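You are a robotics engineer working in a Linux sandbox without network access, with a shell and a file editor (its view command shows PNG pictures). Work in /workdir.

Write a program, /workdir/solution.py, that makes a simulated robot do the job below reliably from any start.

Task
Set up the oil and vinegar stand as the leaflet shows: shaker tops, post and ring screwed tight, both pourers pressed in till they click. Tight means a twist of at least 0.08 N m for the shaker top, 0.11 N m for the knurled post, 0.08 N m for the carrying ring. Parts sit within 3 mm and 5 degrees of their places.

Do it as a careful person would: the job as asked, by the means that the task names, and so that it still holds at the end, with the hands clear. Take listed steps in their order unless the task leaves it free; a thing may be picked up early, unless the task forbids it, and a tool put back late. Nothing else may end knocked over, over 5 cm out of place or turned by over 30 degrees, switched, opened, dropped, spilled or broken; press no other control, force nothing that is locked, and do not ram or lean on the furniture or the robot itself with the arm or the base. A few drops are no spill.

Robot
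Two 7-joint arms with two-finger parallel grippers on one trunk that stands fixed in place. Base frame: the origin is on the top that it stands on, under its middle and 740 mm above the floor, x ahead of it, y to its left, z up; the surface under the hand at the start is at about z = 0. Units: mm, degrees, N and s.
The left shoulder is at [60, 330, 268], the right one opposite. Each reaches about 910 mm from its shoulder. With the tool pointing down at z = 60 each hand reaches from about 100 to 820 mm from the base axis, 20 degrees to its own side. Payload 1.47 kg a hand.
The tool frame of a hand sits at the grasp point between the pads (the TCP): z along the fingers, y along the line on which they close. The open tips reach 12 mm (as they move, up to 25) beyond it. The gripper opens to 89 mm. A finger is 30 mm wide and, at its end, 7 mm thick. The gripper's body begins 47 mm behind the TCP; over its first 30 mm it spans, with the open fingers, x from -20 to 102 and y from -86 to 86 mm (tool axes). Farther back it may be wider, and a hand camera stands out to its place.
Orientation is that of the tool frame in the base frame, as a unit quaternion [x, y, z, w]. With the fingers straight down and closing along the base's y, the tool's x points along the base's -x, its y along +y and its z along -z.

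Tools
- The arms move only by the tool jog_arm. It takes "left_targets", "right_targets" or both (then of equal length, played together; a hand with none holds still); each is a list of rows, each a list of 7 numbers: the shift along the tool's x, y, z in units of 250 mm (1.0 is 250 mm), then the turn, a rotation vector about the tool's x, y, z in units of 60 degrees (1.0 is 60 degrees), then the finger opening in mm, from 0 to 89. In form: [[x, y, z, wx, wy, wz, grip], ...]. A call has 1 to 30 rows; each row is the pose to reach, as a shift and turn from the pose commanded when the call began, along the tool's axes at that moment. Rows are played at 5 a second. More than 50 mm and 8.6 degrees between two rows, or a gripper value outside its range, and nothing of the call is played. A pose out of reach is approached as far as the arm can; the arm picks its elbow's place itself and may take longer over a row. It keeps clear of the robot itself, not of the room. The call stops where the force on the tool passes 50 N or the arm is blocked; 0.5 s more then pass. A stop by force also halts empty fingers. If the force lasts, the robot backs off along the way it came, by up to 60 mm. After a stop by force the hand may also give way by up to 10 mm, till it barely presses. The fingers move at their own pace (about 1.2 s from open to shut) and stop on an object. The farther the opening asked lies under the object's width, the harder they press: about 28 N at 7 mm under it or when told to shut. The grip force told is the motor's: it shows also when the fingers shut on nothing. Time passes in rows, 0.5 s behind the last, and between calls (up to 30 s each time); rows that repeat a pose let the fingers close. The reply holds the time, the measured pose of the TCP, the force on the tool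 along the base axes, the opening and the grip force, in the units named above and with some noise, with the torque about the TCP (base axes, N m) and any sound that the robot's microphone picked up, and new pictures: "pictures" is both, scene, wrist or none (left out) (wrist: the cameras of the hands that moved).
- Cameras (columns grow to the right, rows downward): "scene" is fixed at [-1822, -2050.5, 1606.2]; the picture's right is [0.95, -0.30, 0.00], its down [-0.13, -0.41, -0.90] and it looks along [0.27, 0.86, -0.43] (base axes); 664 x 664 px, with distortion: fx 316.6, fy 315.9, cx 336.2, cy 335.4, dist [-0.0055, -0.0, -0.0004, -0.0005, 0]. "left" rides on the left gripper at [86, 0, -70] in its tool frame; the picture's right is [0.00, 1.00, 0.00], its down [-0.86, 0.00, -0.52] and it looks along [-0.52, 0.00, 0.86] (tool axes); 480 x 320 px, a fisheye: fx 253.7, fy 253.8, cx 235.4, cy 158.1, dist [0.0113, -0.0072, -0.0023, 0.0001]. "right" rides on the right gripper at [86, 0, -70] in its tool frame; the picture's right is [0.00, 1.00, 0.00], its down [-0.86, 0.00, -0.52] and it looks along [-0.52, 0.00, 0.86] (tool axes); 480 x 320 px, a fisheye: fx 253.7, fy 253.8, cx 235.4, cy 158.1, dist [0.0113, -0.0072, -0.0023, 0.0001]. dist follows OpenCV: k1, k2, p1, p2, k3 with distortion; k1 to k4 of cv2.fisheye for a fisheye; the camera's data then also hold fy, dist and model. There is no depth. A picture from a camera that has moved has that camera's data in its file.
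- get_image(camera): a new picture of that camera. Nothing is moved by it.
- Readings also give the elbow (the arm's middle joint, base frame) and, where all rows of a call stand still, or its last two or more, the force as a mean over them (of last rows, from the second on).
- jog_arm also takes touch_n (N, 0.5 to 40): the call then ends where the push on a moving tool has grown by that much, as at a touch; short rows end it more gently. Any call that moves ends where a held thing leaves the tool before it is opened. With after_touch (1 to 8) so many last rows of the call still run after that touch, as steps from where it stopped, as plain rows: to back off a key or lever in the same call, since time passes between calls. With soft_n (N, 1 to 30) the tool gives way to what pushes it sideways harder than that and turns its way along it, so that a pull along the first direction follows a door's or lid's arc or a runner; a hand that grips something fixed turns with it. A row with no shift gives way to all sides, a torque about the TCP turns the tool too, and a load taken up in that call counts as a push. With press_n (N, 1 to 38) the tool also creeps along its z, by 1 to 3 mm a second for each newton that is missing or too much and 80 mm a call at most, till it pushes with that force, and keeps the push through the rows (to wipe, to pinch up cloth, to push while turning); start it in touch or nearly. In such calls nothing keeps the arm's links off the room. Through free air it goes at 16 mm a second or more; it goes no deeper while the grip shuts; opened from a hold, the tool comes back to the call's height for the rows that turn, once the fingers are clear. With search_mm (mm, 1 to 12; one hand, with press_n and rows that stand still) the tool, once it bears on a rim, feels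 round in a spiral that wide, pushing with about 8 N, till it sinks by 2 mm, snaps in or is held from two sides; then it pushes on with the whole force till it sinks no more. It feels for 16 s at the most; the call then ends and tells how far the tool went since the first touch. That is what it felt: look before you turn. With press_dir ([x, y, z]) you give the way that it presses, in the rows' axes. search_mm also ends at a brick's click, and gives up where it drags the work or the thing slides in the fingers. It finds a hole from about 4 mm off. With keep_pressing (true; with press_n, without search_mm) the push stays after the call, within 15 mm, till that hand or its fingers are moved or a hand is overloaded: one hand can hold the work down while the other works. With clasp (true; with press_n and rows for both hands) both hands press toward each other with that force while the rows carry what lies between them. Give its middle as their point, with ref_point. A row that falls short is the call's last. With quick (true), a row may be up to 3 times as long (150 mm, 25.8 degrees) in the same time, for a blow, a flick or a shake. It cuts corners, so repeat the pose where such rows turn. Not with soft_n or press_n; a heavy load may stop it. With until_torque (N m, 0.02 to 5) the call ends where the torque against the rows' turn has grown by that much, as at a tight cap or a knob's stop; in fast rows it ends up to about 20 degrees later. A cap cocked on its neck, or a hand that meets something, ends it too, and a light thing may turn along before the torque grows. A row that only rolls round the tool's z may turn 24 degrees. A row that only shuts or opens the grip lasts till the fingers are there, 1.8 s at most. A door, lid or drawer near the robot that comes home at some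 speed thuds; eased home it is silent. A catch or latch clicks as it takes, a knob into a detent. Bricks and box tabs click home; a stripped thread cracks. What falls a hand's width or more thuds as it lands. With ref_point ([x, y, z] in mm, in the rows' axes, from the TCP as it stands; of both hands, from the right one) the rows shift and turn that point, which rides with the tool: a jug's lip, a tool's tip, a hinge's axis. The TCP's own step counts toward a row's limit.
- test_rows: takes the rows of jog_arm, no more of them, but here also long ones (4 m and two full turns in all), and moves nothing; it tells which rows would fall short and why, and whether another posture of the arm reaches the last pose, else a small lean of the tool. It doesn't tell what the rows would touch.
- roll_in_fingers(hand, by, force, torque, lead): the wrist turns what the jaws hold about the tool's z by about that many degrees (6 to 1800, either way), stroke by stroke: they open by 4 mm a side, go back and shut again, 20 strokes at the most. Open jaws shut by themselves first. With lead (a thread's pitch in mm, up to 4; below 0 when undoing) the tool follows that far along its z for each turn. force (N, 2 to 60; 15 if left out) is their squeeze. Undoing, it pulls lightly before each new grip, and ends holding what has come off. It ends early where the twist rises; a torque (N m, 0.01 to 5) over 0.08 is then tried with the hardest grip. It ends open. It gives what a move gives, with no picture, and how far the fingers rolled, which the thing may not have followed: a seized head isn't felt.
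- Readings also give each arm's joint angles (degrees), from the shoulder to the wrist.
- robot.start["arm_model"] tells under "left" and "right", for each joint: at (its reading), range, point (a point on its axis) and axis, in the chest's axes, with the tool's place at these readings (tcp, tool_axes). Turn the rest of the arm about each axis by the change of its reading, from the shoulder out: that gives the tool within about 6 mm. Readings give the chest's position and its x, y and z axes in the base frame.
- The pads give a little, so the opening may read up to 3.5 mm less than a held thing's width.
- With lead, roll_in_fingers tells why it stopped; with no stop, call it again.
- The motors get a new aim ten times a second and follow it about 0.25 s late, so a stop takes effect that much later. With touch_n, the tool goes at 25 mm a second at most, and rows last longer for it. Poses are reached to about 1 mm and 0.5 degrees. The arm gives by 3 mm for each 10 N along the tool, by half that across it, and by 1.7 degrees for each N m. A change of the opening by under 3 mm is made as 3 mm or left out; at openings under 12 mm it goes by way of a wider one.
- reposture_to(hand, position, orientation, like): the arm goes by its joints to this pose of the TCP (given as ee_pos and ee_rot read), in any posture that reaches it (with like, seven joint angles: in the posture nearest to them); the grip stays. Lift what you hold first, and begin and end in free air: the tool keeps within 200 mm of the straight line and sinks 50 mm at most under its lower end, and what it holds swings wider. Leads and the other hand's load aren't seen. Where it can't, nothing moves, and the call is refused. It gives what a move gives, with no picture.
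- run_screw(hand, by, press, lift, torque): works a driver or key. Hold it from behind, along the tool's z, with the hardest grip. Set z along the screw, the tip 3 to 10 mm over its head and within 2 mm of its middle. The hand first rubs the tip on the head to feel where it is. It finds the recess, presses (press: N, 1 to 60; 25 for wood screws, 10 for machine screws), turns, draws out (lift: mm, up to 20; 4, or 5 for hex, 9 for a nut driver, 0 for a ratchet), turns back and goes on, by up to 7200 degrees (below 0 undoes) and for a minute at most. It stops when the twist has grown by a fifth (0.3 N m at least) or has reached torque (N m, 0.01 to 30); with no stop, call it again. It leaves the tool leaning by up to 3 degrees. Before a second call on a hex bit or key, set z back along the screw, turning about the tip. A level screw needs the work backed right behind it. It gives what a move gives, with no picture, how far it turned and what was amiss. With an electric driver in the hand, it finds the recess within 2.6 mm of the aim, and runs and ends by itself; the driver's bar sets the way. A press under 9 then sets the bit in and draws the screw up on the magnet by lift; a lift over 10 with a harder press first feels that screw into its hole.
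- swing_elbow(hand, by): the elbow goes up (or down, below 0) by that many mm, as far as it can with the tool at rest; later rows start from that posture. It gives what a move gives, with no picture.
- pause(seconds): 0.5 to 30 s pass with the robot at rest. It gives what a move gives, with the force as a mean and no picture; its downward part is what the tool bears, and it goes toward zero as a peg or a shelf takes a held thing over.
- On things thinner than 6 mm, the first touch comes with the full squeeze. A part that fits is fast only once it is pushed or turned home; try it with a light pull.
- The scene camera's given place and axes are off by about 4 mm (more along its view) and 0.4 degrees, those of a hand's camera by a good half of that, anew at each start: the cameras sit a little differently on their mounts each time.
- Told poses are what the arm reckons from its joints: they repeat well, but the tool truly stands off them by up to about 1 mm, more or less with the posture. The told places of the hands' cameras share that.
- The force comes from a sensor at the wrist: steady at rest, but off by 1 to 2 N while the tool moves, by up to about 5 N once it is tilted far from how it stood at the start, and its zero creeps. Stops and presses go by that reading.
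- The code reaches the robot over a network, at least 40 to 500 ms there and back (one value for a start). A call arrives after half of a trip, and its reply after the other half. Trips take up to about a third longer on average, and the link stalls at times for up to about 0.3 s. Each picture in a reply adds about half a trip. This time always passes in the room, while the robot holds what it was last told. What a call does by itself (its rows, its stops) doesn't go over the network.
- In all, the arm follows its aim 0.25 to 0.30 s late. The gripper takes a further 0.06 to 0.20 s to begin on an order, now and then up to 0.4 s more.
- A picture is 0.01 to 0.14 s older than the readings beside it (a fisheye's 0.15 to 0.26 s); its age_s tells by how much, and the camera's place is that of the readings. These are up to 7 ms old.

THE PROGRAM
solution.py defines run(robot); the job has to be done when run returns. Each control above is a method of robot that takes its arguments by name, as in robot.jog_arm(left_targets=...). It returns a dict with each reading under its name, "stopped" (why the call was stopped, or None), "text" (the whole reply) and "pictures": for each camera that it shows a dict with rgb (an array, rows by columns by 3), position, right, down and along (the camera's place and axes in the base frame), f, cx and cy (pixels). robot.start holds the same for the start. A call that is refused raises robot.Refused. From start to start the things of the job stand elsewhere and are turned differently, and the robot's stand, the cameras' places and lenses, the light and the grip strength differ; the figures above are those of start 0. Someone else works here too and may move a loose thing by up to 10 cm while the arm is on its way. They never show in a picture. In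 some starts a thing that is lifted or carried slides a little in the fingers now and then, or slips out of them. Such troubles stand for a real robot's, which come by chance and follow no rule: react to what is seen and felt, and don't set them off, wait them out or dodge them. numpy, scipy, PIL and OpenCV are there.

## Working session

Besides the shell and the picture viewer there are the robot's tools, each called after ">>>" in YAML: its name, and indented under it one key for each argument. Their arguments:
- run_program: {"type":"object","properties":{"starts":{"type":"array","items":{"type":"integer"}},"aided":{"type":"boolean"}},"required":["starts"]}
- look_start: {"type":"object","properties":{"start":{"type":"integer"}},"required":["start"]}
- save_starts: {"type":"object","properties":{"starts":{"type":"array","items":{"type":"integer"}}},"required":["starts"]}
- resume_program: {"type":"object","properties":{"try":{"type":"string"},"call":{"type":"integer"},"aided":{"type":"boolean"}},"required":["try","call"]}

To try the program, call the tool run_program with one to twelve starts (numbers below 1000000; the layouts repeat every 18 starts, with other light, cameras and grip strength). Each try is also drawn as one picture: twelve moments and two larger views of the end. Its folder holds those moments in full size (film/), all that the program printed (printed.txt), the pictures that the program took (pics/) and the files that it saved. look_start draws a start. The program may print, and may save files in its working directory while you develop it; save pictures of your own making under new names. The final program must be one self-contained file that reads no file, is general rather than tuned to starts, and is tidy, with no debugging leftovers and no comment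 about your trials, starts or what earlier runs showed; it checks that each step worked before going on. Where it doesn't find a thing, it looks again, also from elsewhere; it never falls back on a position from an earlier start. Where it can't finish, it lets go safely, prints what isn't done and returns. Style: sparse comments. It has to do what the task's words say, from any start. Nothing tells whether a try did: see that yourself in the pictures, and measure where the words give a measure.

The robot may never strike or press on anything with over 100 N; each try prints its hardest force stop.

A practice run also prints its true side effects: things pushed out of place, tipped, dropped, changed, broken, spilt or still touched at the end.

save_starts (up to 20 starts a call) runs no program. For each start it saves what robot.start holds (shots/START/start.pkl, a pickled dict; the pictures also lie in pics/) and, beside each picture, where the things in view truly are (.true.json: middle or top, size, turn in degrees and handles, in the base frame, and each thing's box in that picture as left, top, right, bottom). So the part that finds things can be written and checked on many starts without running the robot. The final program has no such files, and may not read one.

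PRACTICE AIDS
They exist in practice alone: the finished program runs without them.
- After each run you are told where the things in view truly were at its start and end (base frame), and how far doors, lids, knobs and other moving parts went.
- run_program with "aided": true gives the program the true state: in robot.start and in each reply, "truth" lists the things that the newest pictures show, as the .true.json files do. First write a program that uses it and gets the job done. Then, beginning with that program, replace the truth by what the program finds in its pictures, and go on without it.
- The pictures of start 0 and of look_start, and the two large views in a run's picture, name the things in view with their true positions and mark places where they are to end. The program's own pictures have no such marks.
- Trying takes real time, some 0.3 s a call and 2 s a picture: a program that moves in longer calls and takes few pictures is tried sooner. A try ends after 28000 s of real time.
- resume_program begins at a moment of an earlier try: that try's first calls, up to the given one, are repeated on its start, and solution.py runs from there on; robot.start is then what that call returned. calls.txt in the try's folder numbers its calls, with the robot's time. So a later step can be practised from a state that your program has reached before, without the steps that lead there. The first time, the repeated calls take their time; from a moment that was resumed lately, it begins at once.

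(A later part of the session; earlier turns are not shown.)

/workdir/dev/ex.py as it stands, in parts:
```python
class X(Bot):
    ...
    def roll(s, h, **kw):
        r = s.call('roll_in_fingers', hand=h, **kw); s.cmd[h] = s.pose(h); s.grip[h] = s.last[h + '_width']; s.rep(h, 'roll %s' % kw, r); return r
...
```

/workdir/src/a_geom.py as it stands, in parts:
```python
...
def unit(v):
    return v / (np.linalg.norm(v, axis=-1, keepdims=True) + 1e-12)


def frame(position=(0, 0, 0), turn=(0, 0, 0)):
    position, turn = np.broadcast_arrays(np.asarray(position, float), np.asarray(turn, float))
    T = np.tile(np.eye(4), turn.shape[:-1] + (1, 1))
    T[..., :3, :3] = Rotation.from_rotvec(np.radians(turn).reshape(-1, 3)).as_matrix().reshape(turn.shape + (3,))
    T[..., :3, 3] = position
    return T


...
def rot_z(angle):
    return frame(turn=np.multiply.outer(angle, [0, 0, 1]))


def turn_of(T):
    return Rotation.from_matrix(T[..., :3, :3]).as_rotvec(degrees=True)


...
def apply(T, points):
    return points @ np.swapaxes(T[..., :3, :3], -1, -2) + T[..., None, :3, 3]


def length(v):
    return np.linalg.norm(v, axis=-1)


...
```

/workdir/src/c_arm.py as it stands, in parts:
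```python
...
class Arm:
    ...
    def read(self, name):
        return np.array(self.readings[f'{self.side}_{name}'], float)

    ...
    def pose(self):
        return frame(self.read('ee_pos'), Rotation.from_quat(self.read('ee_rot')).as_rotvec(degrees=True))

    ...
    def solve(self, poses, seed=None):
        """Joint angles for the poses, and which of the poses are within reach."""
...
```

View /tmp/m.png

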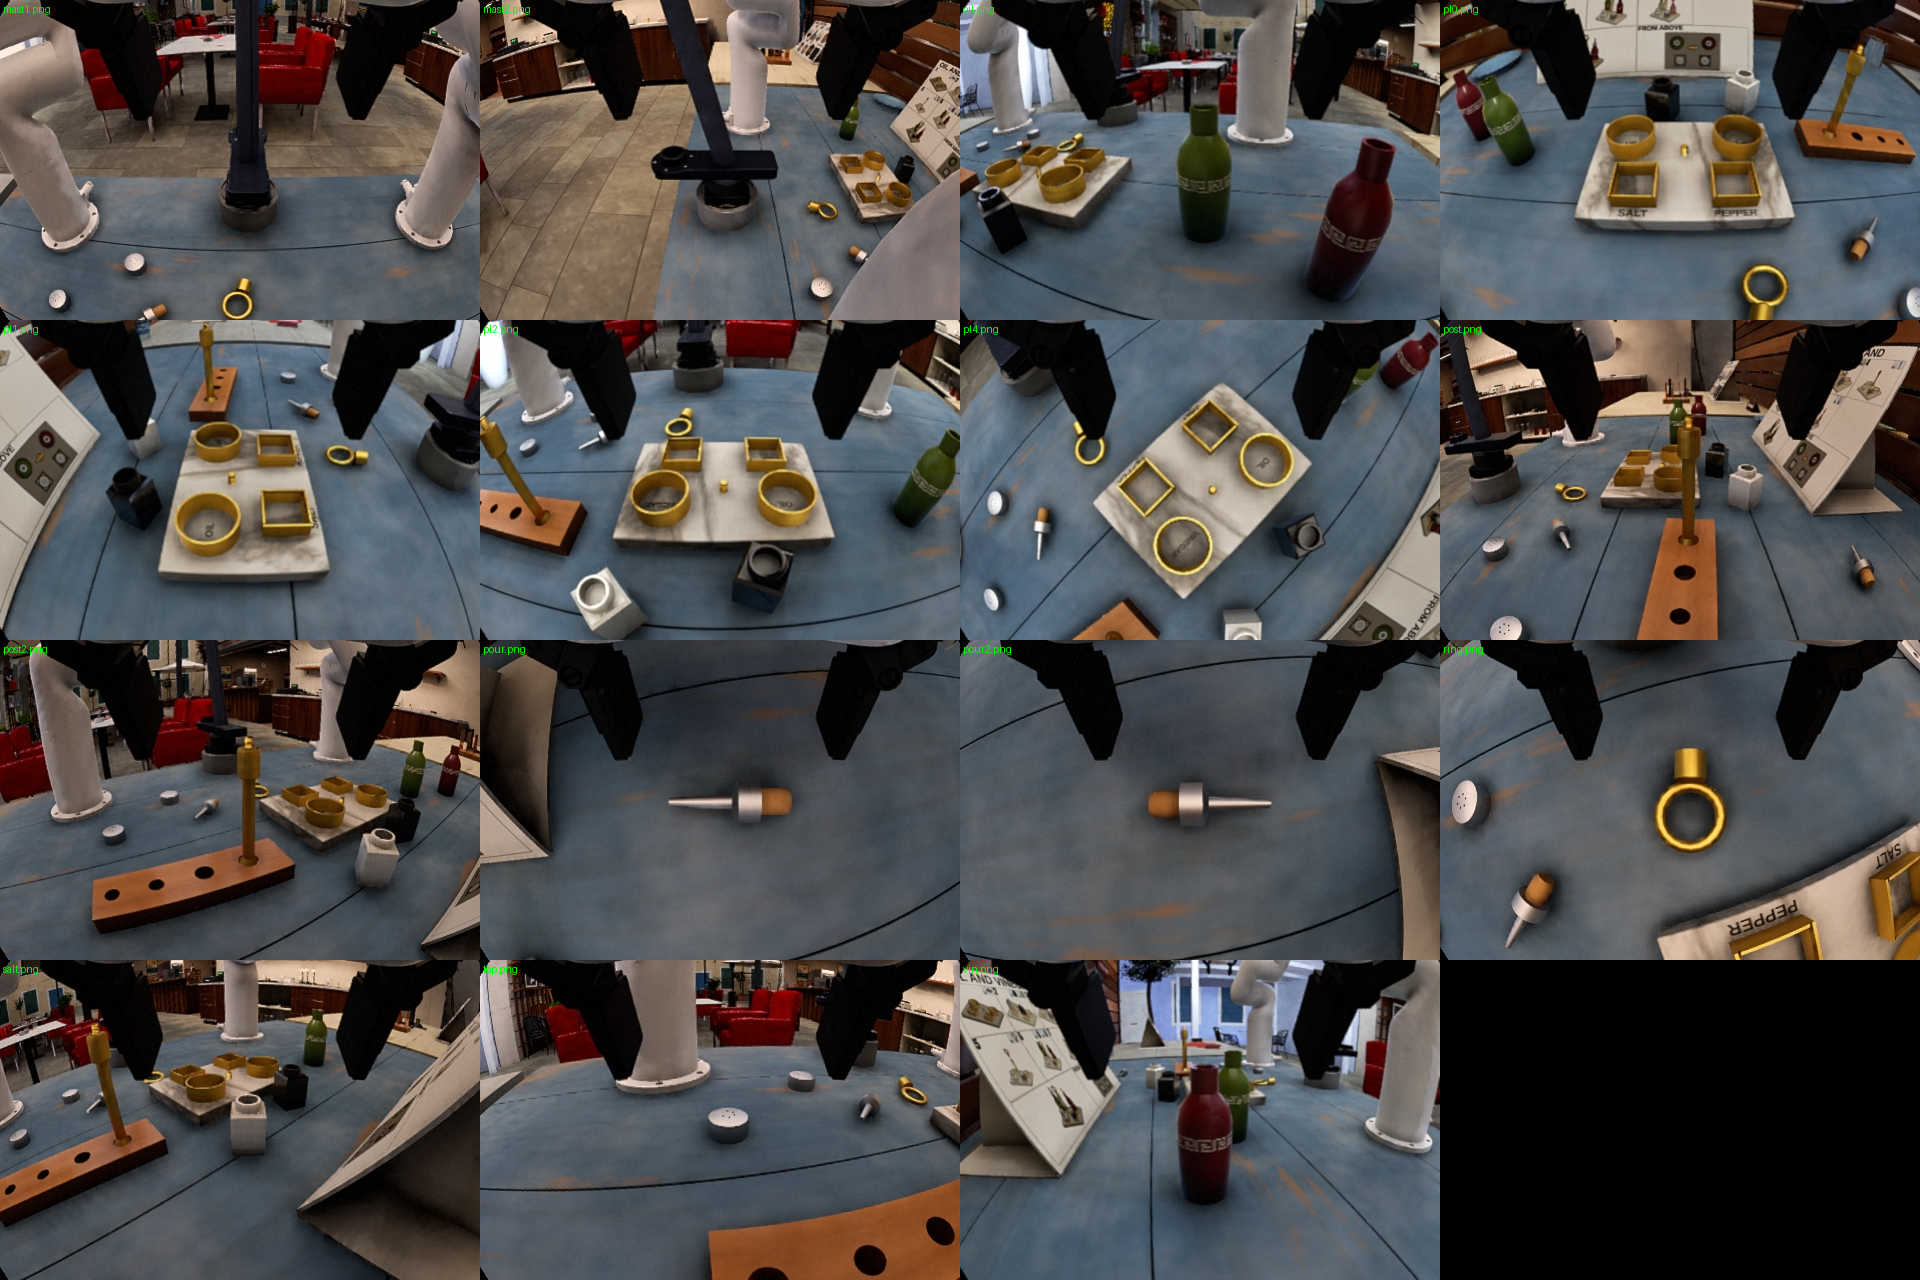

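```bash
cd /workdir/src; cat > b_shapes.py <<'EOF'
# ---------------------------------------------------------------- shapes

def slab(x0, x1, y0, y1, z0, z1):
    """A solid is an upright box or cone: middle x, y, z, half sizes, lower and upper radius."""
    return [(x0 + x1) / 2, (y0 + y1) / 2, (z0 + z1) / 2, abs(x1 - x0) / 2, abs(y1 - y0) / 2, (z1 - z0) / 2, 0, 0]


def square(half, z0, z1, x=0, y=0):
    return slab(x - half, x + half, y - half, y + half, z0, z1)


def drum(r, z0, z1, x=0, y=0):
    return [x, y, (z0 + z1) / 2, 0, 0, (z1 - z0) / 2, r, r]


def cones(*outline):
    return [[0, 0, (z0 + z1) / 2, 0, 0, (z1 - z0) / 2, r0, r1] for (r0, z0), (r1, z1) in zip(outline, outline[1:])]


def distance_to(solids, points):
    d = points[:, None] - solids[:, :3]
    radius = solids[:, 6] + (solids[:, 7] - solids[:, 6]) * np.clip(.5 + .5 * d[..., 2] / solids[:, 5], 0, 1)
    dx, dy, dz = np.moveaxis(np.abs(d) - solids[:, 3:6], -1, 0)
    across = np.hypot(np.maximum(dx, 0), np.maximum(dy, 0)) + np.minimum(np.maximum(dx, dy), 0) - radius
    return (np.hypot(np.maximum(across, 0), np.maximum(dz, 0)) + np.minimum(np.maximum(across, dz), 0)).min(-1)


def along_line(a, b, spacing):
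    n = max(1, int(length(b - a) / spacing))
    return a + (np.arange(n)[:, None] + .5) / n * (b - a), np.tile(unit(b - a), (n, 1))


def along_circle(radius, spacing):
    a = np.linspace(0, 2 * np.pi, max(8, int(2 * np.pi * radius / spacing)), endpoint=False)
    return np.c_[np.cos(a), np.sin(a), 0 * a], np.c_[-np.sin(a), np.cos(a), 0 * a]


class Thing:
    """A rigid thing made of solids, and perhaps a hoop (radius, wire radius, height) in its x-z plane."""

    def __init__(self, name, solids, pose=None, hoop=None):
        self.name, self.solids, self.pose, self.hoop = name, np.array(solids, float), pose, hoop
        self.hull = self.solids
        if hoop:
            outer = hoop[0] + hoop[1]
            self.hull = np.vstack([self.solids, slab(-outer, outer, -hoop[1], hoop[1], hoop[2] - outer, hoop[2] + outer)])
        half = self.hull[:, 3:6] + self.hull[:, 6:].max(1, keepdims=True) * [1, 1, 0]
        self.low, self.high = (self.hull[:, :3] - half).min(0), (self.hull[:, :3] + half).max(0)

    @property
    def middle(self):
        return apply(self.pose, (self.low + self.high)[None] / 2)[0]

    def distance(self, points, far=100, solids=None):
        local = apply(inv(self.pose), points.reshape(-1, 3))
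        near = ((local > self.low - far) & (local < self.high + far)).all(1)
        d = np.full(len(local), 1e3)
        d[near] = distance_to(self.hull if solids is None else solids, local[near])
        return d.reshape(points.shape[:-1])

    def hides(self, points, eye):
        middle, size = self.middle, length(self.high - self.low) / 2
        way = unit(eye - points)
        nearest = np.sum((middle - points) * way, 1)
        passing = length(points + nearest[:, None] * way - middle) < size
        steps = np.maximum(nearest[passing, None] - size, 0) + np.linspace(1, 2 * size, int(min(size, 70)))
        hidden = np.zeros(len(points), bool)
        samples = points[passing, None] + steps[..., None] * way[passing, None]
        hidden[passing] = (self.distance(samples, 0, self.solids) < -.3).any(1)
        return hidden

    def edges(self, eye, spacing):
        """Points and directions of the edges and outlines, for an eye in the thing's own frame."""
        out = []
        for x, y, z, a, b, c, r0, r1 in self.solids:
            middle, up = np.array([x, y, z]), np.array([0, 0, c])
            if a:
                corners = middle + np.array([[a, b, 0], [-a, b, 0], [-a, -b, 0], [a, -b, 0]])
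                for p, q in zip(corners, np.roll(corners, 1, 0)):
                    out += [along_line(*ends, spacing) for ends in ((p + up, q + up), (p - up, q - up), (p - up, p + up))]
                continue
            if r0 == r1:
                ring, tangent = along_circle(r0, spacing)
                out += [(middle + up + r0 * ring, tangent), (middle - up + r0 * ring, tangent)]
            e = eye - middle
            cosine = ((r0 + r1) / 2 + e[2] * (r1 - r0) / (2 * c)) / (np.hypot(*e[:2]) + 1e-9)
            if abs(cosine) < .98:
                for heading in np.arctan2(e[1], e[0]) + np.arccos(cosine) * np.array([1, -1]):
                    side = np.array([np.cos(heading), np.sin(heading), 0])
                    out.append(along_line(middle - up + r0 * side, middle + up + r1 * side, spacing))
        if self.hoop:
            ring, tangent = (v[:, [0, 2, 1]] for v in along_circle(self.hoop[0], spacing))
            core = ring * self.hoop[0] + [0, 0, self.hoop[2]]
            side = unit(np.cross(tangent, eye - core)) * self.hoop[1]
            out += [(core + side, tangent), (core - side, tangent)]
        return np.vstack([p for p, _ in out]), np.vstack([t for _, t in out])

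    def balls(self):
        out = []
        for x, y, z, a, b, c, r0, r1 in self.hull:
            r = max(a, b, r0, r1)
            if c > 2:
                out += [[x, y, z + dz, r] for dz in np.linspace(-1, 1, int(c / r) + 1) * max(c - r, 0)]
        return np.array(out)


def tip_reach(opening):
    """How far the finger tips lie beyond the TCP."""
    return np.sqrt(55 ** 2 - (opening / 2 - 9) ** 2) - 30


def hand_balls(opening):
    tip, y = tip_reach(opening), opening / 2
    finger = [[x, y + 3.5, tip - 3.5, 3.5] for x in (-12, 0, 12)]
    finger += [[x, y + 6.5, tip - dz, 7] for x in (-9, 9) for dz in (18, 32, 46)]
    finger += [[0, y + 12, tip - 58, 15], [0, y + 31, tip - 73, 16], [0, 30, -68, 24], [0, 22, -110, 32]]
    body = [[0, 0, -68, 24], [-38, 0, -101, 24], [88, 0, -80, 24], [58, 0, -110, 18], [0, 0, -155, 48],
            [0, 0, -205, 42], [0, 0, -250, 45]]
    return np.vstack([finger, np.multiply(finger, [1, -1, 1, 1]), body])


EOF
cat > d_view.py <<'EOF'
# ---------------------------------------------------------------- pictures

class View:
    """One fisheye picture, with the camera's pose."""

    def __init__(self, picture, correction=np.eye(4)):
        told = at(*picture['position'])
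        told[:3, :3] = Rotation.from_matrix(np.transpose([picture[k] for k in ('right', 'down', 'along')])).as_matrix()
        self.pose = told @ correction
        self.focal, self.centre = np.array([picture['f'], picture['fy']]), np.array([picture['cx'], picture['cy']])
        self.lens = np.r_[picture['dist'][::-1], 1]
        self.image = cv2.GaussianBlur(np.asarray(picture['rgb'], np.float32), (0, 0), .6)
        self.blockers = []

    @property
    def eye(self):
        return self.pose[:3, 3]

    def project(self, points):
        p = (points - self.eye) @ self.pose[:3, :3]
        r = np.hypot(p[..., 0], p[..., 1]) + 1e-9
        angle = np.arctan2(r, p[..., 2])
        bent = angle * np.polyval(self.lens, np.minimum(angle, 1.2) ** 2)
        return p[..., :2] * (bent / r)[..., None] * self.focal + self.centre

    def inside(self, uv, border=3):
        size = np.array(self.image.shape[1::-1]) - 1
        return ((uv > border) & (uv < size - border)).all(-1) & (length((uv - self.centre) / self.focal) < 1.04)

    def sample(self, image, uv):
        uv = uv.astype(np.float32)
        return cv2.remap(image, uv[..., 0], uv[..., 1], cv2.INTER_LINEAR, borderMode=cv2.BORDER_REPLICATE)

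    def visible_edges(self, thing, others):
        spacing = max(1.5, length(thing.middle - self.eye) / 80)
        points, tangents = thing.edges(apply(inv(thing.pose), self.eye[None])[0], spacing)
        world = apply(thing.pose, points)
        keep = self.inside(self.project(world))
        for blocker in [thing, *self.blockers, *others]:
            keep[keep] = ~blocker.hides(world[keep], self.eye)
        return points[keep], tangents[keep]

    def across_edges(self, pose, points, tangents, reach):
        """Where the edge points fall, their normals, and the contrast at half-pixel steps along these."""
        uv = self.project(apply(pose, points))
        normals = unit(self.project(apply(pose, points + .2 * tangents)) - uv) @ [[0, 1], [-1, 0]]
        offsets = np.arange(-reach - .5, reach + .75, .5)
        colours = self.sample(self.image, uv[:, None] + offsets[:, None] * normals[:, None])
        return uv, normals, length(colours[:, 2:] - colours[:, :-2])


def nearest_edge(contrast):
    """Offset in pixels and contrast of the best peak near the middle of each row."""
    n, size = contrast.shape
    offsets = (np.arange(size) - size // 2) / 2
    peak = np.zeros((n, size))
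    middle = contrast[:, 1:-1]
    peak[:, 1:-1] = middle * ((middle >= contrast[:, :-2]) & (middle > contrast[:, 2:]))
    best = np.clip(np.argmax(np.sqrt(peak) * np.exp(-offsets ** 2 / 4), 1), 1, size - 2)
    a, b, c = (contrast[np.arange(n), best + k] for k in (-1, 0, 1))
    return offsets[best] + np.clip((c - a) / (4 * (2 * b - a - c) + 1e-6), -.3, .3), peak[np.arange(n), best]


def fit(thing, views, sigma, pivot=None, others=()):
    """Moves the thing, by shifts and turns of about sigma in the pivot's axes, till its edges meet the pictures'.
    Returns the share of its visible edges that found one."""
    pivot = at(*thing.middle) if pivot is None else pivot
    start, sigma, move = inv(pivot) @ thing.pose, np.array(sigma, float), np.zeros(6)

    def posed(moves):
        return pivot @ frame(moves[..., :3] * sigma[:3], moves[..., 3:] * sigma[3:]) @ start

    def measure(reach):
        slopes, contrasts = [], []
        for view, (points, tangents) in edges:
            uv, normals, contrast = view.across_edges(thing.pose, points, tangents, reach)
            shifted = view.project(apply(posed(move + .01 * np.eye(6)), points))
            slopes.append(np.sum((shifted - uv) * normals, -1).T / .01)
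            contrasts.append(contrast)
        return np.vstack(slopes), np.vstack(contrasts)

    for spread in (1.1, .3):
        edges = [(view, view.visible_edges(thing, others)) for view in views]
        edges = [e for e in edges if len(e[1][0])]
        if sum(len(e[1][0]) for e in edges) < 12:
            return 0.
        slopes, contrast = measure(40)
        some = RNG.permutation(len(slopes))[:350]
        slopes, contrast = slopes[some] * spread, contrast[some] / (contrast[some] + 20)
        scale, best = np.sqrt(np.mean(np.sum(slopes ** 2, 1))), np.zeros((1, 6))
        for share in (1, .35, .12):
            blur = np.clip(.5 * share * scale, 1, 5)
            score = cv2.GaussianBlur(contrast, (0, 1), blur) - .7 * cv2.GaussianBlur(contrast, (0, 1), 3 * blur + 4)
            trials = np.vstack([best, best[RNG.integers(len(best), size=1200)] + share * RNG.normal(size=(1200, 6))])
            columns = np.clip(np.rint(2 * trials @ slopes.T + 80).astype(int), 0, 160)
            merit = score[np.arange(len(slopes)), columns].mean(1) - .001 * np.sum((move + spread * trials) ** 2, 1)
            best = trials[np.argsort(-merit)[:10]]
        move = move + spread * best[0]
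        thing.pose = posed(move)
    for _ in range(4):
        slopes, contrast = measure(3)
        offset, strength = nearest_edge(contrast)
        weight = strength / (strength + 15) / (1 + (offset / .6) ** 2) ** 2
        weighted = slopes.T * weight
        move = move + np.linalg.solve(weighted @ slopes + np.eye(6), weighted @ offset - move)
        thing.pose = posed(move)
    return float(np.mean((np.abs(offset) < 1) & (strength > 7)))


EOF
mkdir -p /workdir/dev/lib; cat > /workdir/dev/load.py <<'EOF'
import glob, pickle, json, time, sys, os
for _f in sorted(glob.glob('/workdir/src/*.py')): exec(compile(open(_f).read(), _f, 'exec'))
np.set_printoptions(precision=2, suppress=True, linewidth=200)
def overlay(view, things, others=(), s=4, crop=None, gamma=.7, pad=14, rot=True):
    im = (255 * (np.clip(view.image, 0, 255) / 255) ** gamma).astype(np.uint8)[..., ::-1]
    im = cv2.resize(im, None, fx=s, fy=s, interpolation=cv2.INTER_CUBIC); allp = []
    for t in things:
        P, T = view.visible_edges(t, [o for o in others if o is not t])
        if not len(P): continue
        uv, n, c = view.across_edges(t.pose, P, T, 3); off, st = nearest_edge(c); allp.append(uv)
        for p, o, k in zip(uv, off, st):
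            cv2.circle(im, tuple(np.rint((p + .5) * s - .5).astype(int).tolist()), 1, (0, 255, 0) if abs(o) < 1 and k > 7 else (0, 0, 255), -1)
    if crop and allp:
        uv = np.vstack(allp); c = (uv.min(0) + uv.max(0)) / 2; h = max((uv.max(0) - uv.min(0)) / 2) + pad
        M = np.array([[crop / (2 * h * s), 0, -(c[0] - h) * crop / (2 * h)], [0, crop / (2 * h * s), -(c[1] - h) * crop / (2 * h)]])
        im = cv2.warpAffine(im, M, (crop, crop))
    elif crop: im = cv2.resize(im, (crop, crop))
    return np.ascontiguousarray(im[::-1, ::-1]) if rot else im
def sheet(ims, cols, name='/tmp/m.png', labels=None):
    h = max(i.shape[0] for i in ims); w = max(i.shape[1] for i in ims)
    W = np.zeros((h * ((len(ims) + cols - 1) // cols), w * cols, 3), np.uint8)
    for k, i in enumerate(ims):
        W[k // cols * h:k // cols * h + i.shape[0], k % cols * w:k % cols * w + i.shape[1]] = i
        if labels: cv2.putText(W, labels[k], (k % cols * w + 3, k // cols * h + 14), 0, .45, (0, 255, 255), 1)
    cv2.imwrite(name, W)
EOF
cat > /workdir/dev/dims.py <<'EOF'
exec(open('/workdir/dev/load.py').read())
from scipy.optimize import least_squares
def pic(run, n): return pickle.load(open(f'/workdir/runs/{run}_start3/{n}.pkl', 'rb'))
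P17 = {n: (pic('017', n), 'left' if n.startswith(('pl', 'oil', 'vin')) else 'right') for n in 'mast1 mast2 post post2 salt top pour pour2 ring vin oil pl0 pl1 pl2 pl4'.split()}
D = dict(sx=45.5, sy=-36, so=20.5, si=18, sz=36, rx=58, ry=30, ro=27, ri=24.3, rz=40, uy=12, ur=4, uz=32, L=100, W=70, H=20)
def plinth(d):
    s = [slab(-d['L'], d['L'], -d['W'], d['W'], 0, d['H']), drum(d['ur'], d['H'], d['uz'], 0, d['uy'])]
    for k in (-1, 1):
        s += [square(d['so'], d['H'], d['sz'], k * d['sx'], d['sy']), square(d['si'], d['H'], d['sz'], k * d['sx'], d['sy'])]
        s += [drum(d['ro'], d['H'], d['rz'], k * d['rx'], d['ry']), drum(d['ri'], d['H'], d['rz'], k * d['rx'], d['ry'])]
    return s
def fingers(w=89):
    t = tip_reach(w); return [slab(-17, 17, k * w / 2 - k, k * (w / 2 + 15), t - 60, t + 1) for k in (1, -1)] + [slab(-25, 25, k * 40, k * 90, -120, -25) for k in (1, -1)]
def tcp(p): T = at(*p['tcp'][0]); T[:3, :3] = p['tcp'][1]; return T
def mk(p, c=np.zeros(6)):
    v = View(p, frame(c[:3], c[3:])); v.blockers = [Thing('hand', fingers(), tcp(p))]; return v
if __name__ == '__main__':
    ims = []; lab = []
    for n in ('pl0', 'pl1', 'pl2', 'pl4', 'post2', 'mast2'):
        v = mk(P17[n][0]); t = Thing('p', plinth(D), at(305, 50) @ rot_z(-90)); t0 = time.time()
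        s = fit(t, [v], (4, 4, 3, .5, .5, 2)); print(n, s, t.pose[:3, 3], turn_of(t.pose), time.time() - t0)
        ims.append(overlay(v, [t], crop=660)); lab.append(n)
    sheet(ims, 3, labels=lab)
EOF
cd /workdir; python dev/dims.py
```

```text
pl0 0.7713567839195979 [303.52  50.17  -0.85] [  0.03  -0.46 -90.17] 0.0944509506225586
pl1 0.7830423940149626 [305.19  51.54  -1.43] [ -0.18   0.01 -89.96] 0.07272553443908691
pl2 0.7916666666666666 [306.9   49.6   -0.91] [ -0.09   0.07 -89.84] 0.06436347961425781
pl4 0.8947368421052632 [306.03  48.63  -0.13] [ -0.27   0.01 -89.89] 0.06015324592590332
post2 0.7655310621242485 [309.55  54.53  -0.76] [  0.4   -0.17 -90.21] 0.05436873435974121
mast2 0.7894736842105263 [311.05  48.17   0.64] [ -0.09  -0.45 -90.01] 0.04112052917480469
```

View /tmp/m.png

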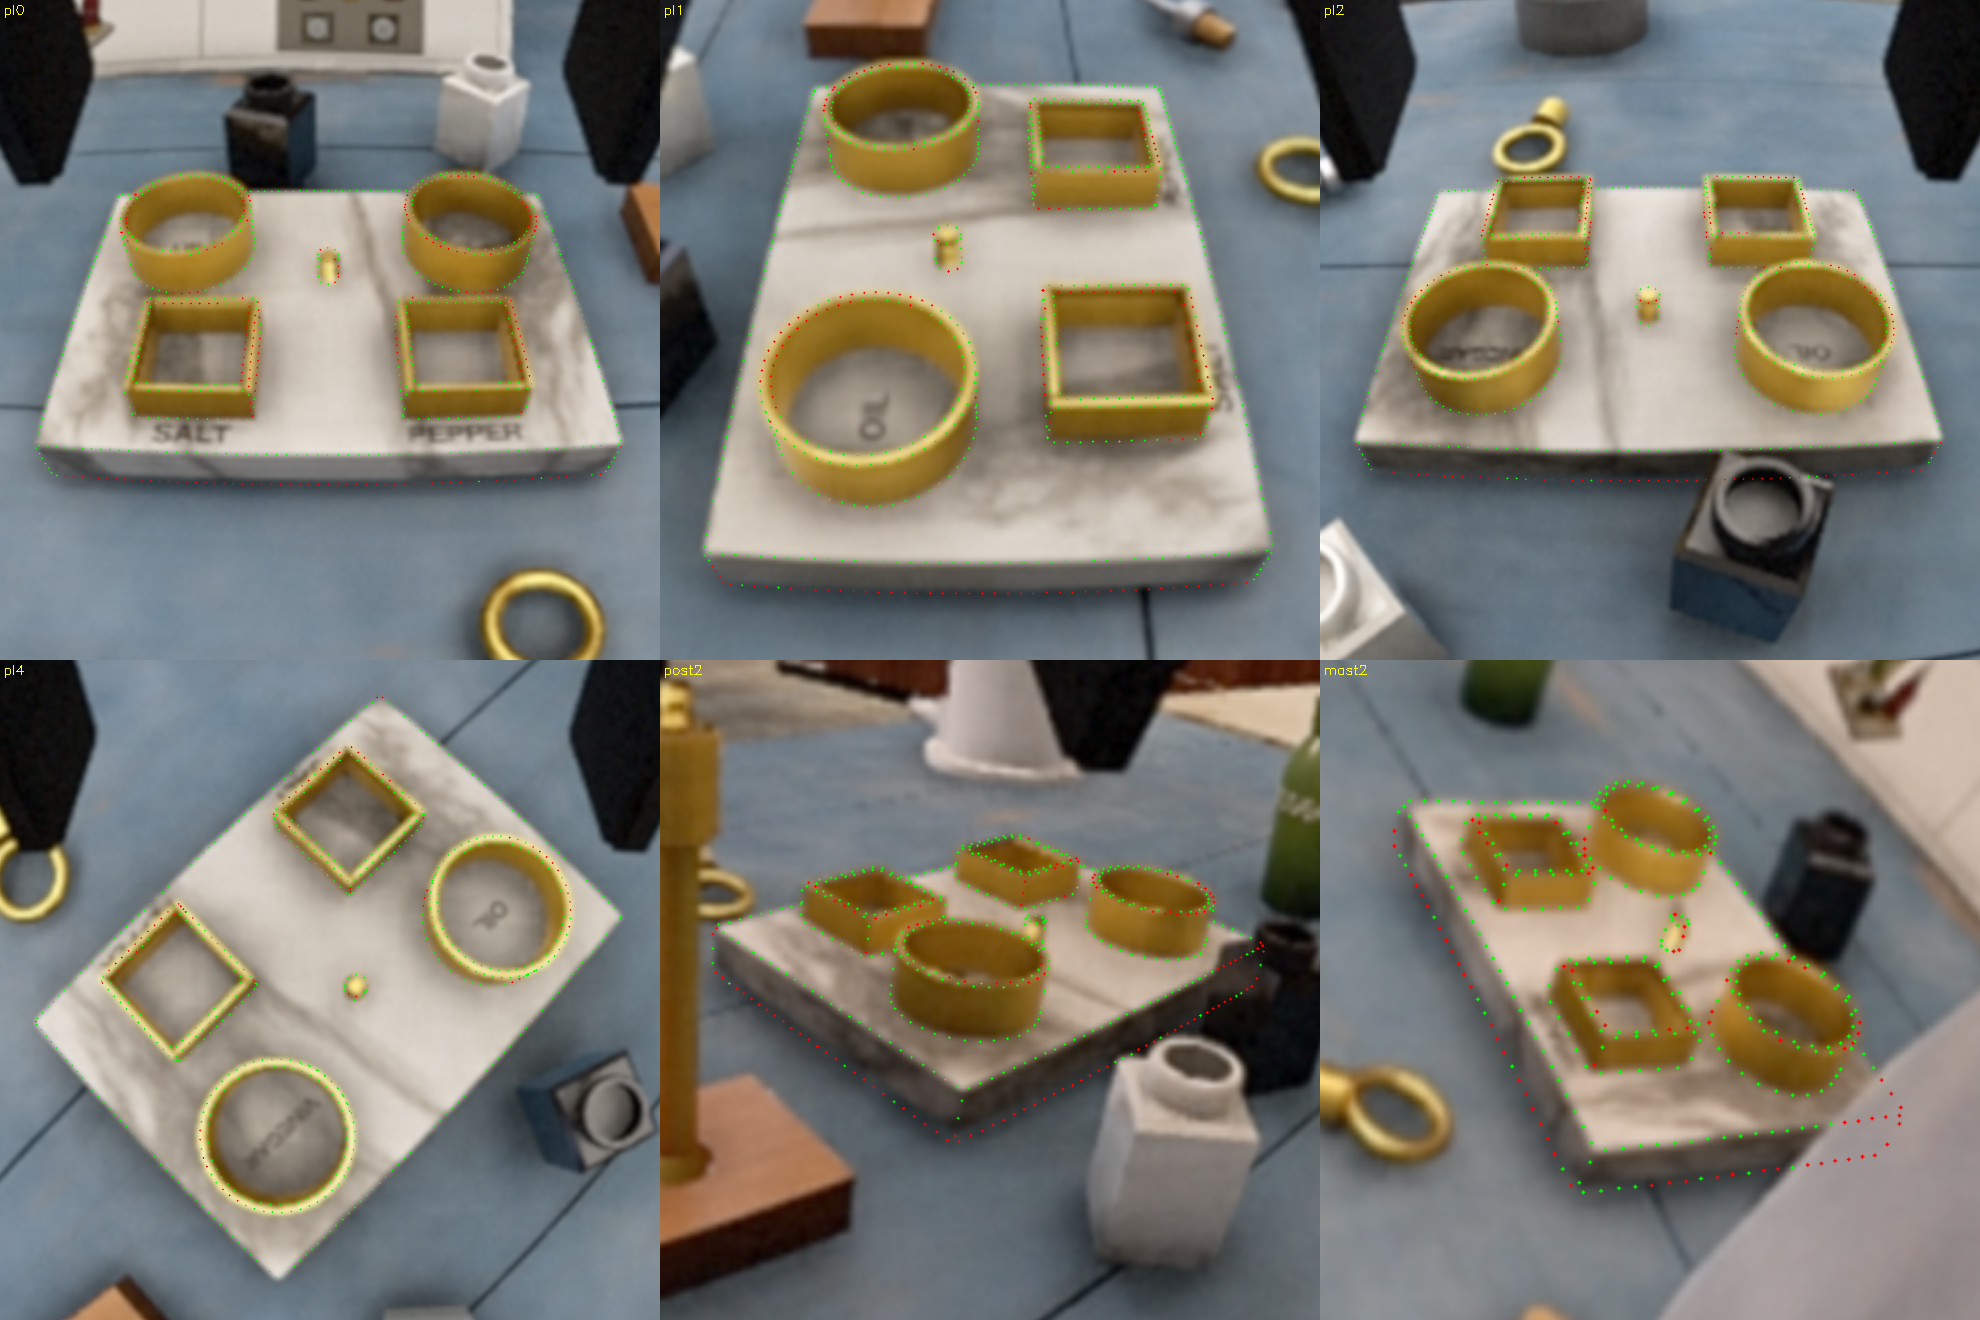

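```bash
cd /workdir; cat > dev/joint.py <<'EOF'
exec(open('/workdir/dev/load.py').read())
def pic(run, n): return pickle.load(open(f'/workdir/runs/{run}_start3/{n}.pkl', 'rb'))
def fingers(w=89):
    t = tip_reach(w); return [slab(-17, 17, k * w / 2 - k, k * (w / 2 + 15), t - 60, t + 1) for k in (1, -1)] + [slab(-25, 25, k * 40, k * 90, -120, -25) for k in (1, -1)]
def tcp(p): T = at(*p['tcp'][0]); T[:3, :3] = p['tcp'][1]; return T
def joint(D, sig, scenes, iters=8, tol=(2, 2, 1.2, 1, .7, .6, .6, .6)):
    """scenes: (view, told pose, camkey, fn(D)->thing, others)"""
    keys = list(sig); x0 = np.array([D[k] for k in keys], float); S = np.array([sig[k] for k in keys], float)
    def setup(v, told, ck, fn, d):
        v.pose = told @ frame([d[ck + k] for k in 'xyz'], [d[ck + k] for k in 'abc']); return fn(d)
    for it in range(iters):
        A = np.diag(1 / S ** 2); b = (x0 - np.array([D[k] for k in keys])) / S ** 2; res = []
        for v, told, ck, fn, others in scenes:
            t = setup(v, told, ck, fn, D); eye = apply(inv(t.pose), v.eye[None])[0]
            sp = max(1.5, length(t.middle - v.eye) / 110) * 1.0137
            P, T = t.edges(eye, sp); W = apply(t.pose, P); keep = v.inside(v.project(W))
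            for o in [t, *v.blockers, *others]: keep[keep] = ~o.hides(W[keep], v.eye)
            if keep.sum() < 5: continue
            uv, n, c = v.across_edges(t.pose, P[keep], T[keep], 3); off, st = nearest_edge(c)
            J = np.zeros((keep.sum(), len(keys)))
            for j, k in enumerate(keys):
                t2 = setup(v, told, ck, fn, {**D, k: D[k] + 1e-4})
                P2 = P if np.array_equal(t2.solids, t.solids) and t2.hoop == t.hoop else t2.edges(eye, sp)[0]
                if len(P2) == len(P): J[:, j] = np.sum((v.project(apply(t2.pose, P2[keep])) - uv) * n, 1) / 1e-4
            setup(v, told, ck, fn, D)
            w = st / (st + 15) / (1 + (off / tol[min(it, len(tol) - 1)]) ** 2) ** 2
            A += (J.T * w) @ J; b += (J.T * w) @ off; res.append(np.median(np.abs(off[st > 10])) if (st > 10).any() else 9)
        dx = np.linalg.solve(A, b)
        for k, d in zip(keys, dx): D[k] += d
    sd = np.sqrt(np.diag(np.linalg.inv(A)))
    print(' '.join(f'{k}={D[k]:.2f}({s:.2f})' for k, s in zip(keys, sd))); print(np.array(res))
def scene(p, ck, fn, others=(), w=89):
    v = View(p); v.blockers = [Thing('hand', fingers(w), tcp(p))]; return (v, v.pose.copy(), ck, fn, others)
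EOF
cat > dev/dims.py <<'EOF'
exec(open('/workdir/dev/joint.py').read())
D = dict(sx=45.5, sy=-36, so=20.5, si=18, sz=36, rx=58, ry=30, ro=27, ri=24.3, rz=40, uy=12, ur=4, uz=32, L=100, W=70, H=20, H0=4, px=305, py=50, pz=0, pa=-90)
for c in 'lr':
    for k in 'xyzabc': D[c + '_' + k] = 0.
D['r_x'] = -3; D['r_z'] = 2; D['l_y'] = -1
def plinth(d):
    s = [slab(-d['L'], d['L'], -d['W'], d['W'], d['H0'], d['H']), drum(d['ur'], d['H'], d['uz'], 0, d['uy'])]
    for k in (-1, 1):
        s += [square(d['so'], d['H'], d['sz'], k * d['sx'], d['sy']), square(d['si'], d['H'], d['sz'], k * d['sx'], d['sy'])]
        s += [drum(d['ro'], d['H'], d['rz'], k * d['rx'], d['ry']), drum(d['ri'], d['H'], d['rz'], k * d['rx'], d['ry'])]
    return Thing('p', s, at(d['px'], d['py'], d['pz']) @ rot_z(d['pa']))
sc = [scene(pic('017', n), 'l_', plinth) for n in ('pl0', 'pl1', 'pl2', 'pl4', 'oil')]
sig = {k: 2 for k in D if k not in ('H',) and not k.startswith('r_')}
for c in 'l':
    for k in 'abc': sig[c + '_' + k] = .3
joint(D, sig, sc)
for n in ('post', 'post2', 'salt', 'mast2', 'pour', 'ring'):
    s = scene(pic('017', n), 'r_', plinth); t = plinth(D); T0 = t.pose.copy(); fit(t, [s[0]], (4, 4, 3, .3, .3, .3)); print(n, s[0].pose[:3, :3].T @ (T0 - t.pose)[:3, 3])
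pickle.dump(D, open('/tmp/D.pkl', 'wb'))
EOF
python dev/dims.py
```

```text
sx=45.19(0.09) sy=-36.21(0.10) so=18.97(0.08) si=18.67(0.07) sz=37.51(0.13) rx=57.68(0.10) ry=29.42(0.10) ro=26.04(0.07) ri=25.40(0.09) rz=42.27(0.11) uy=11.27(0.33) ur=3.73(0.21) uz=33.08(0.58) L=100.14(0.14) W=69.97(0.10) H0=9.37(0.39) px=305.12(0.06) py=49.89(0.05) pz=-1.76(0.20) pa=-90.11(0.06) l_x=0.54(0.30) l_y=1.43(0.31) l_z=1.30(0.34) l_a=0.11(0.06) l_b=-0.15(0.07) l_c=0.12(0.03)
[0.38 0.44 0.46 0.47 0.41]
post [ 6.66  1.01 -3.37]
post2 [ 6.92  0.53 -0.86]
salt [ 5.51  0.62 -2.87]
mast2 [6.77 0.18 1.67]
pour [0. 0. 0.]
ring [ 2.4  -2.42  2.69]
```

```bash
cd /workdir/src; python - <<'EOF'
s=open('b_shapes.py').read()
a=s.index('def slab'); b=s.index('def distance_to')
s=s[:a]+'''# How a material stands out at its outline: the change of red, green and blue. PLAIN takes any contrast.
PLAIN, YELLOW, RED, DARK, HOLE = range(5)
TINTS = np.array([[0, 0, 0], [.7, .7, -1.4], [1.4, -.7, -.7], [-.6, -.6, -.6], [-.6, -.6, -.6]])


def slab(x0, x1, y0, y1, z0, z1, tint=PLAIN):
    """A solid is an upright box or cone: middle x, y, z, half sizes, lower and upper radius, tint."""
    return [(x0 + x1) / 2, (y0 + y1) / 2, (z0 + z1) / 2, abs(x1 - x0) / 2, abs(y1 - y0) / 2, (z1 - z0) / 2, 0, 0, tint]


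def square(half, z0, z1, tint=PLAIN, x=0, y=0):
    return slab(x - half, x + half, y - half, y + half, z0, z1, tint)


def drum(r, z0, z1, tint=PLAIN, x=0, y=0):
    return [x, y, (z0 + z1) / 2, 0, 0, (z1 - z0) / 2, r, r, tint]


def cones(outline, tint=PLAIN):
    return [[0, 0, (z0 + z1) / 2, 0, 0, (z1 - z0) / 2, r0, r1, tint] for (r0, z0), (r1, z1) in zip(outline, outline[1:])]


'''+s[b:]
a=s.index('def along_line'); b=s.index('class Thing')
s=s[:a]+'''def along_line(a, b, spacing):
    n = max(1, int(length(b - a) / spacing))
    return a + (np.arange(n)[:, None] + .5) / n * (b - a)


def round_about(radius, spacing):
    a = np.linspace(0, 2 * np.pi, max(8, int(2 * np.pi * radius / spacing)), endpoint=False)
    return np.c_[np.cos(a), np.sin(a), 0 * a]


def solid_edges(solid, eye, spacing):
    """Rows of point, direction, outward direction and tint along the edges of a solid that face the eye."""
    middle, (a, b, c, r0, r1, tint), up = solid[:3], solid[3:], np.array([0, 0, 1.])
    creases, lines = [], []
    if a:
        corners = middle + np.array([[a, b, 0], [-a, b, 0], [-a, -b, 0], [a, -b, 0]])
        for p, q in zip(corners, np.roll(corners, 1, 0)):
            face = unit(np.cross(up, q - p))
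            creases += [(along_line(p, q, spacing) + c * end, face, end) for end in (up, -up)]
            creases.append((along_line(p - c * up, p + c * up, spacing), face, unit(p - q)))
    else:
        if r0 == r1:
            ring = round_about(r0, spacing)
            creases += [(middle + r0 * ring + c * end, ring, end) for end in (up, -up)]
        e = eye - middle
        cosine = ((r0 + r1) / 2 + e[2] * (r1 - r0) / (2 * c)) / (np.hypot(*e[:2]) + 1e-9)
        for sign in (1, -1) if abs(cosine) < .98 else ():
            heading = np.arctan2(e[1], e[0]) + sign * np.arccos(cosine)
            side = np.array([np.cos(heading), np.sin(heading), 0])
            p, q = middle - c * up + r0 * side, middle + c * up + r1 * side
            lines.append((along_line(p, q, spacing), unit(q - p), side))
    for points, one, two in creases:
        points, one, two = np.broadcast_arrays(points, one, two)
        facing = [np.sum((eye - points) * face, 1) > 0 for face in (one, two)]
        keep = facing[0] | facing[1] if tint in (PLAIN, HOLE) else facing[0] ^ facing[1]
        lines.append((points[keep], np.cross(one, two)[keep], one[keep] if tint == HOLE else (one + two)[keep]))
    return [np.hstack(np.broadcast_arrays(*line, TINTS[int(tint)])) for line in lines]


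'''+s[b:]
a=s.index('    def edges'); b=s.index('    def balls')
s=s[:a]+'''    def edges(self, eye, spacing):
        out = [line for solid in self.solids for line in solid_edges(solid, eye, spacing)]
        if self.hoop:
            ring = round_about(self.hoop[0], spacing)[:, [0, 2, 1]]
            core, tangent = ring * self.hoop[0] + [0, 0, self.hoop[2]], np.cross(ring, [0, 1, 0])
            for side in np.multiply.outer([1, -1], unit(np.cross(tangent, eye - core))):
                out.append(np.hstack(np.broadcast_arrays(core + self.hoop[1] * side, tangent, side, TINTS[YELLOW])))
        return np.vstack(out)

'''+s[b:]
s=s.replace('self.hull[:, 6:].max','self.hull[:, 6:8].max').replace('for x, y, z, a, b, c, r0, r1 in self.hull','for x, y, z, a, b, c, r0, r1, _ in self.hull')
open('b_shapes.py','w').write(s)
s=open('d_view.py').read()
a=s.index('    def visible_edges'); b=s.index('def nearest_edge')
s=s[:a]+'''    def visible_edges(self, thing, others):
        spacing = max(1.5, length(thing.middle - self.eye) / 80)
        edges = thing.edges(apply(inv(thing.pose), self.eye[None])[0], spacing)
        world = apply(thing.pose, edges[:, :3])
        keep = self.inside(self.project(world))
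        for blocker in [thing, *self.blockers, *others]:
            keep[keep] = ~blocker.hides(world[keep], self.eye)
        return edges[keep]

    def across_edges(self, pose, edges, reach):
        """Where the edge points fall, their outward normals, and the contrast at half-pixel steps along these."""
        points, tangents, outward, tints = np.hsplit(edges, 4)
        uv, ahead, out = self.project(apply(pose, np.stack([points, points + .2 * tangents, points + .2 * outward])))
        normals = unit(ahead - uv) @ [[0, 1], [-1, 0]]
        normals *= np.sign(np.sum(normals * (out - uv), 1, keepdims=True))
        offsets = np.arange(-reach - .5, reach + .75, .5)
        colours = self.sample(self.image, uv[:, None] + offsets[:, None] * normals[:, None])
        drop = colours[:, :-2] - colours[:, 2:]
        return uv, normals, np.where(tints.any(1)[:, None], np.sum(drop * tints[:, None], -1).clip(0), length(drop))


'''+s[b:]
s=s.replace('''        for view, (points, tangents) in edges:
            uv, normals, contrast = view.across_edges(thing.pose, points, tangents, reach)
            shifted = view.project(apply(posed(move + .01 * np.eye(6)), points))''','''        for view, edges in seen:
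            uv, normals, contrast = view.across_edges(thing.pose, edges, reach)
            shifted = view.project(apply(posed(move + .01 * np.eye(6)), edges[:, :3]))''')
s=s.replace('''        edges = [(view, view.visible_edges(thing, others)) for view in views]
        edges = [e for e in edges if len(e[1][0])]
        if sum(len(e[1][0]) for e in edges) < 12:''','''        seen = [(view, edges) for view in views if len(edges := view.visible_edges(thing, others))]
        if sum(len(edges) for _, edges in seen) < 12:''')
open('d_view.py','w').write(s)
s=open('../dev/load.py').read()
s=s.replace("P, T = view.visible_edges","P = view.visible_edges").replace("t.pose, P, T, 3","t.pose, P, 3")
open('../dev/load.py','w').write(s)
s=open('../dev/joint.py').read()
s=s.replace("P, T = t.edges(eye, sp);","E = t.edges(eye, sp); P = E[:, :3];").replace("P[keep], T[keep], 3","E[keep], 3").replace("t2.edges(eye, sp)[0]","t2.edges(eye, sp)[:, :3]")
open('../dev/joint.py','w').write(s)
EOF
cd /workdir; cat > dev/dims.py <<'EOF'
exec(open('/workdir/dev/joint.py').read())
D = dict(sx=45.5, sy=-36, so=20.5, sz=36, rx=58, ry=30, ro=27, rz=40, uy=12, ur=4, uz=32, L=100, W=70, H=20, px=305, py=50, pz=0, pa=-90)
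for c in 'lr':
    for k in 'xyzabc': D[c + '_' + k] = 0.
D['r_x'] = 5; D['r_z'] = -1; D['l_y'] = 1; D['r_b'] = .3
def plinth(d):
    s = [slab(-d['L'], d['L'], -d['W'], d['W'], d['H'] - .01, d['H']), drum(d['ur'], d['H'], d['uz'], YELLOW, 0, d['uy'])]
    for k in (-1, 1):
        s += [square(d['so'], d['H'], d['sz'], YELLOW, k * d['sx'], d['sy']), drum(d['ro'], d['H'], d['rz'], YELLOW, k * d['rx'], d['ry'])]
    return Thing('p', s, at(d['px'], d['py'], d['pz']) @ rot_z(d['pa']))
sc = [scene(pic('017', n), 'l_', plinth) for n in ('pl0', 'pl1', 'pl2', 'pl4', 'oil')]
sc += [scene(pic('017', n), 'r_', plinth) for n in ('post', 'post2', 'salt', 'mast2', 'ring')]
sig = {k: 2 for k in D if k not in ('H',)}
for c in 'lr':
    for k in 'abc': sig[c + '_' + k] = .3
sig['r_x'] = 4
joint(D, sig, sc)
pickle.dump(D, open('/tmp/D.pkl', 'wb'))
sheet([overlay(s[0], [plinth(D)], crop=480) for s in sc[:4] + sc[5:9]], 4)
EOF
python dev/dims.py
```

```text
sx=45.60(0.10) sy=-36.30(0.11) so=20.21(0.07) sz=37.44(0.17) rx=58.34(0.11) ry=30.10(0.12) ro=26.54(0.09) rz=41.39(0.17) uy=11.92(0.28) ur=3.11(0.19) uz=31.44(0.65) L=99.99(0.10) W=69.92(0.07) px=305.05(0.05) py=49.91(0.05) pz=-1.23(0.19) pa=-90.11(0.04) l_x=0.58(0.32) l_y=1.35(0.32) l_z=1.52(0.30) l_a=0.02(0.06) l_b=-0.16(0.07) l_c=0.14(0.03) r_x=4.94(0.27) r_y=-1.08(0.24) r_z=0.22(0.29) r_a=-0.31(0.04) r_b=0.20(0.04) r_c=0.20(0.03)
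[0.22 0.25 0.21 0.34 0.27 0.38 0.24 0.26 0.28 0.24]
```

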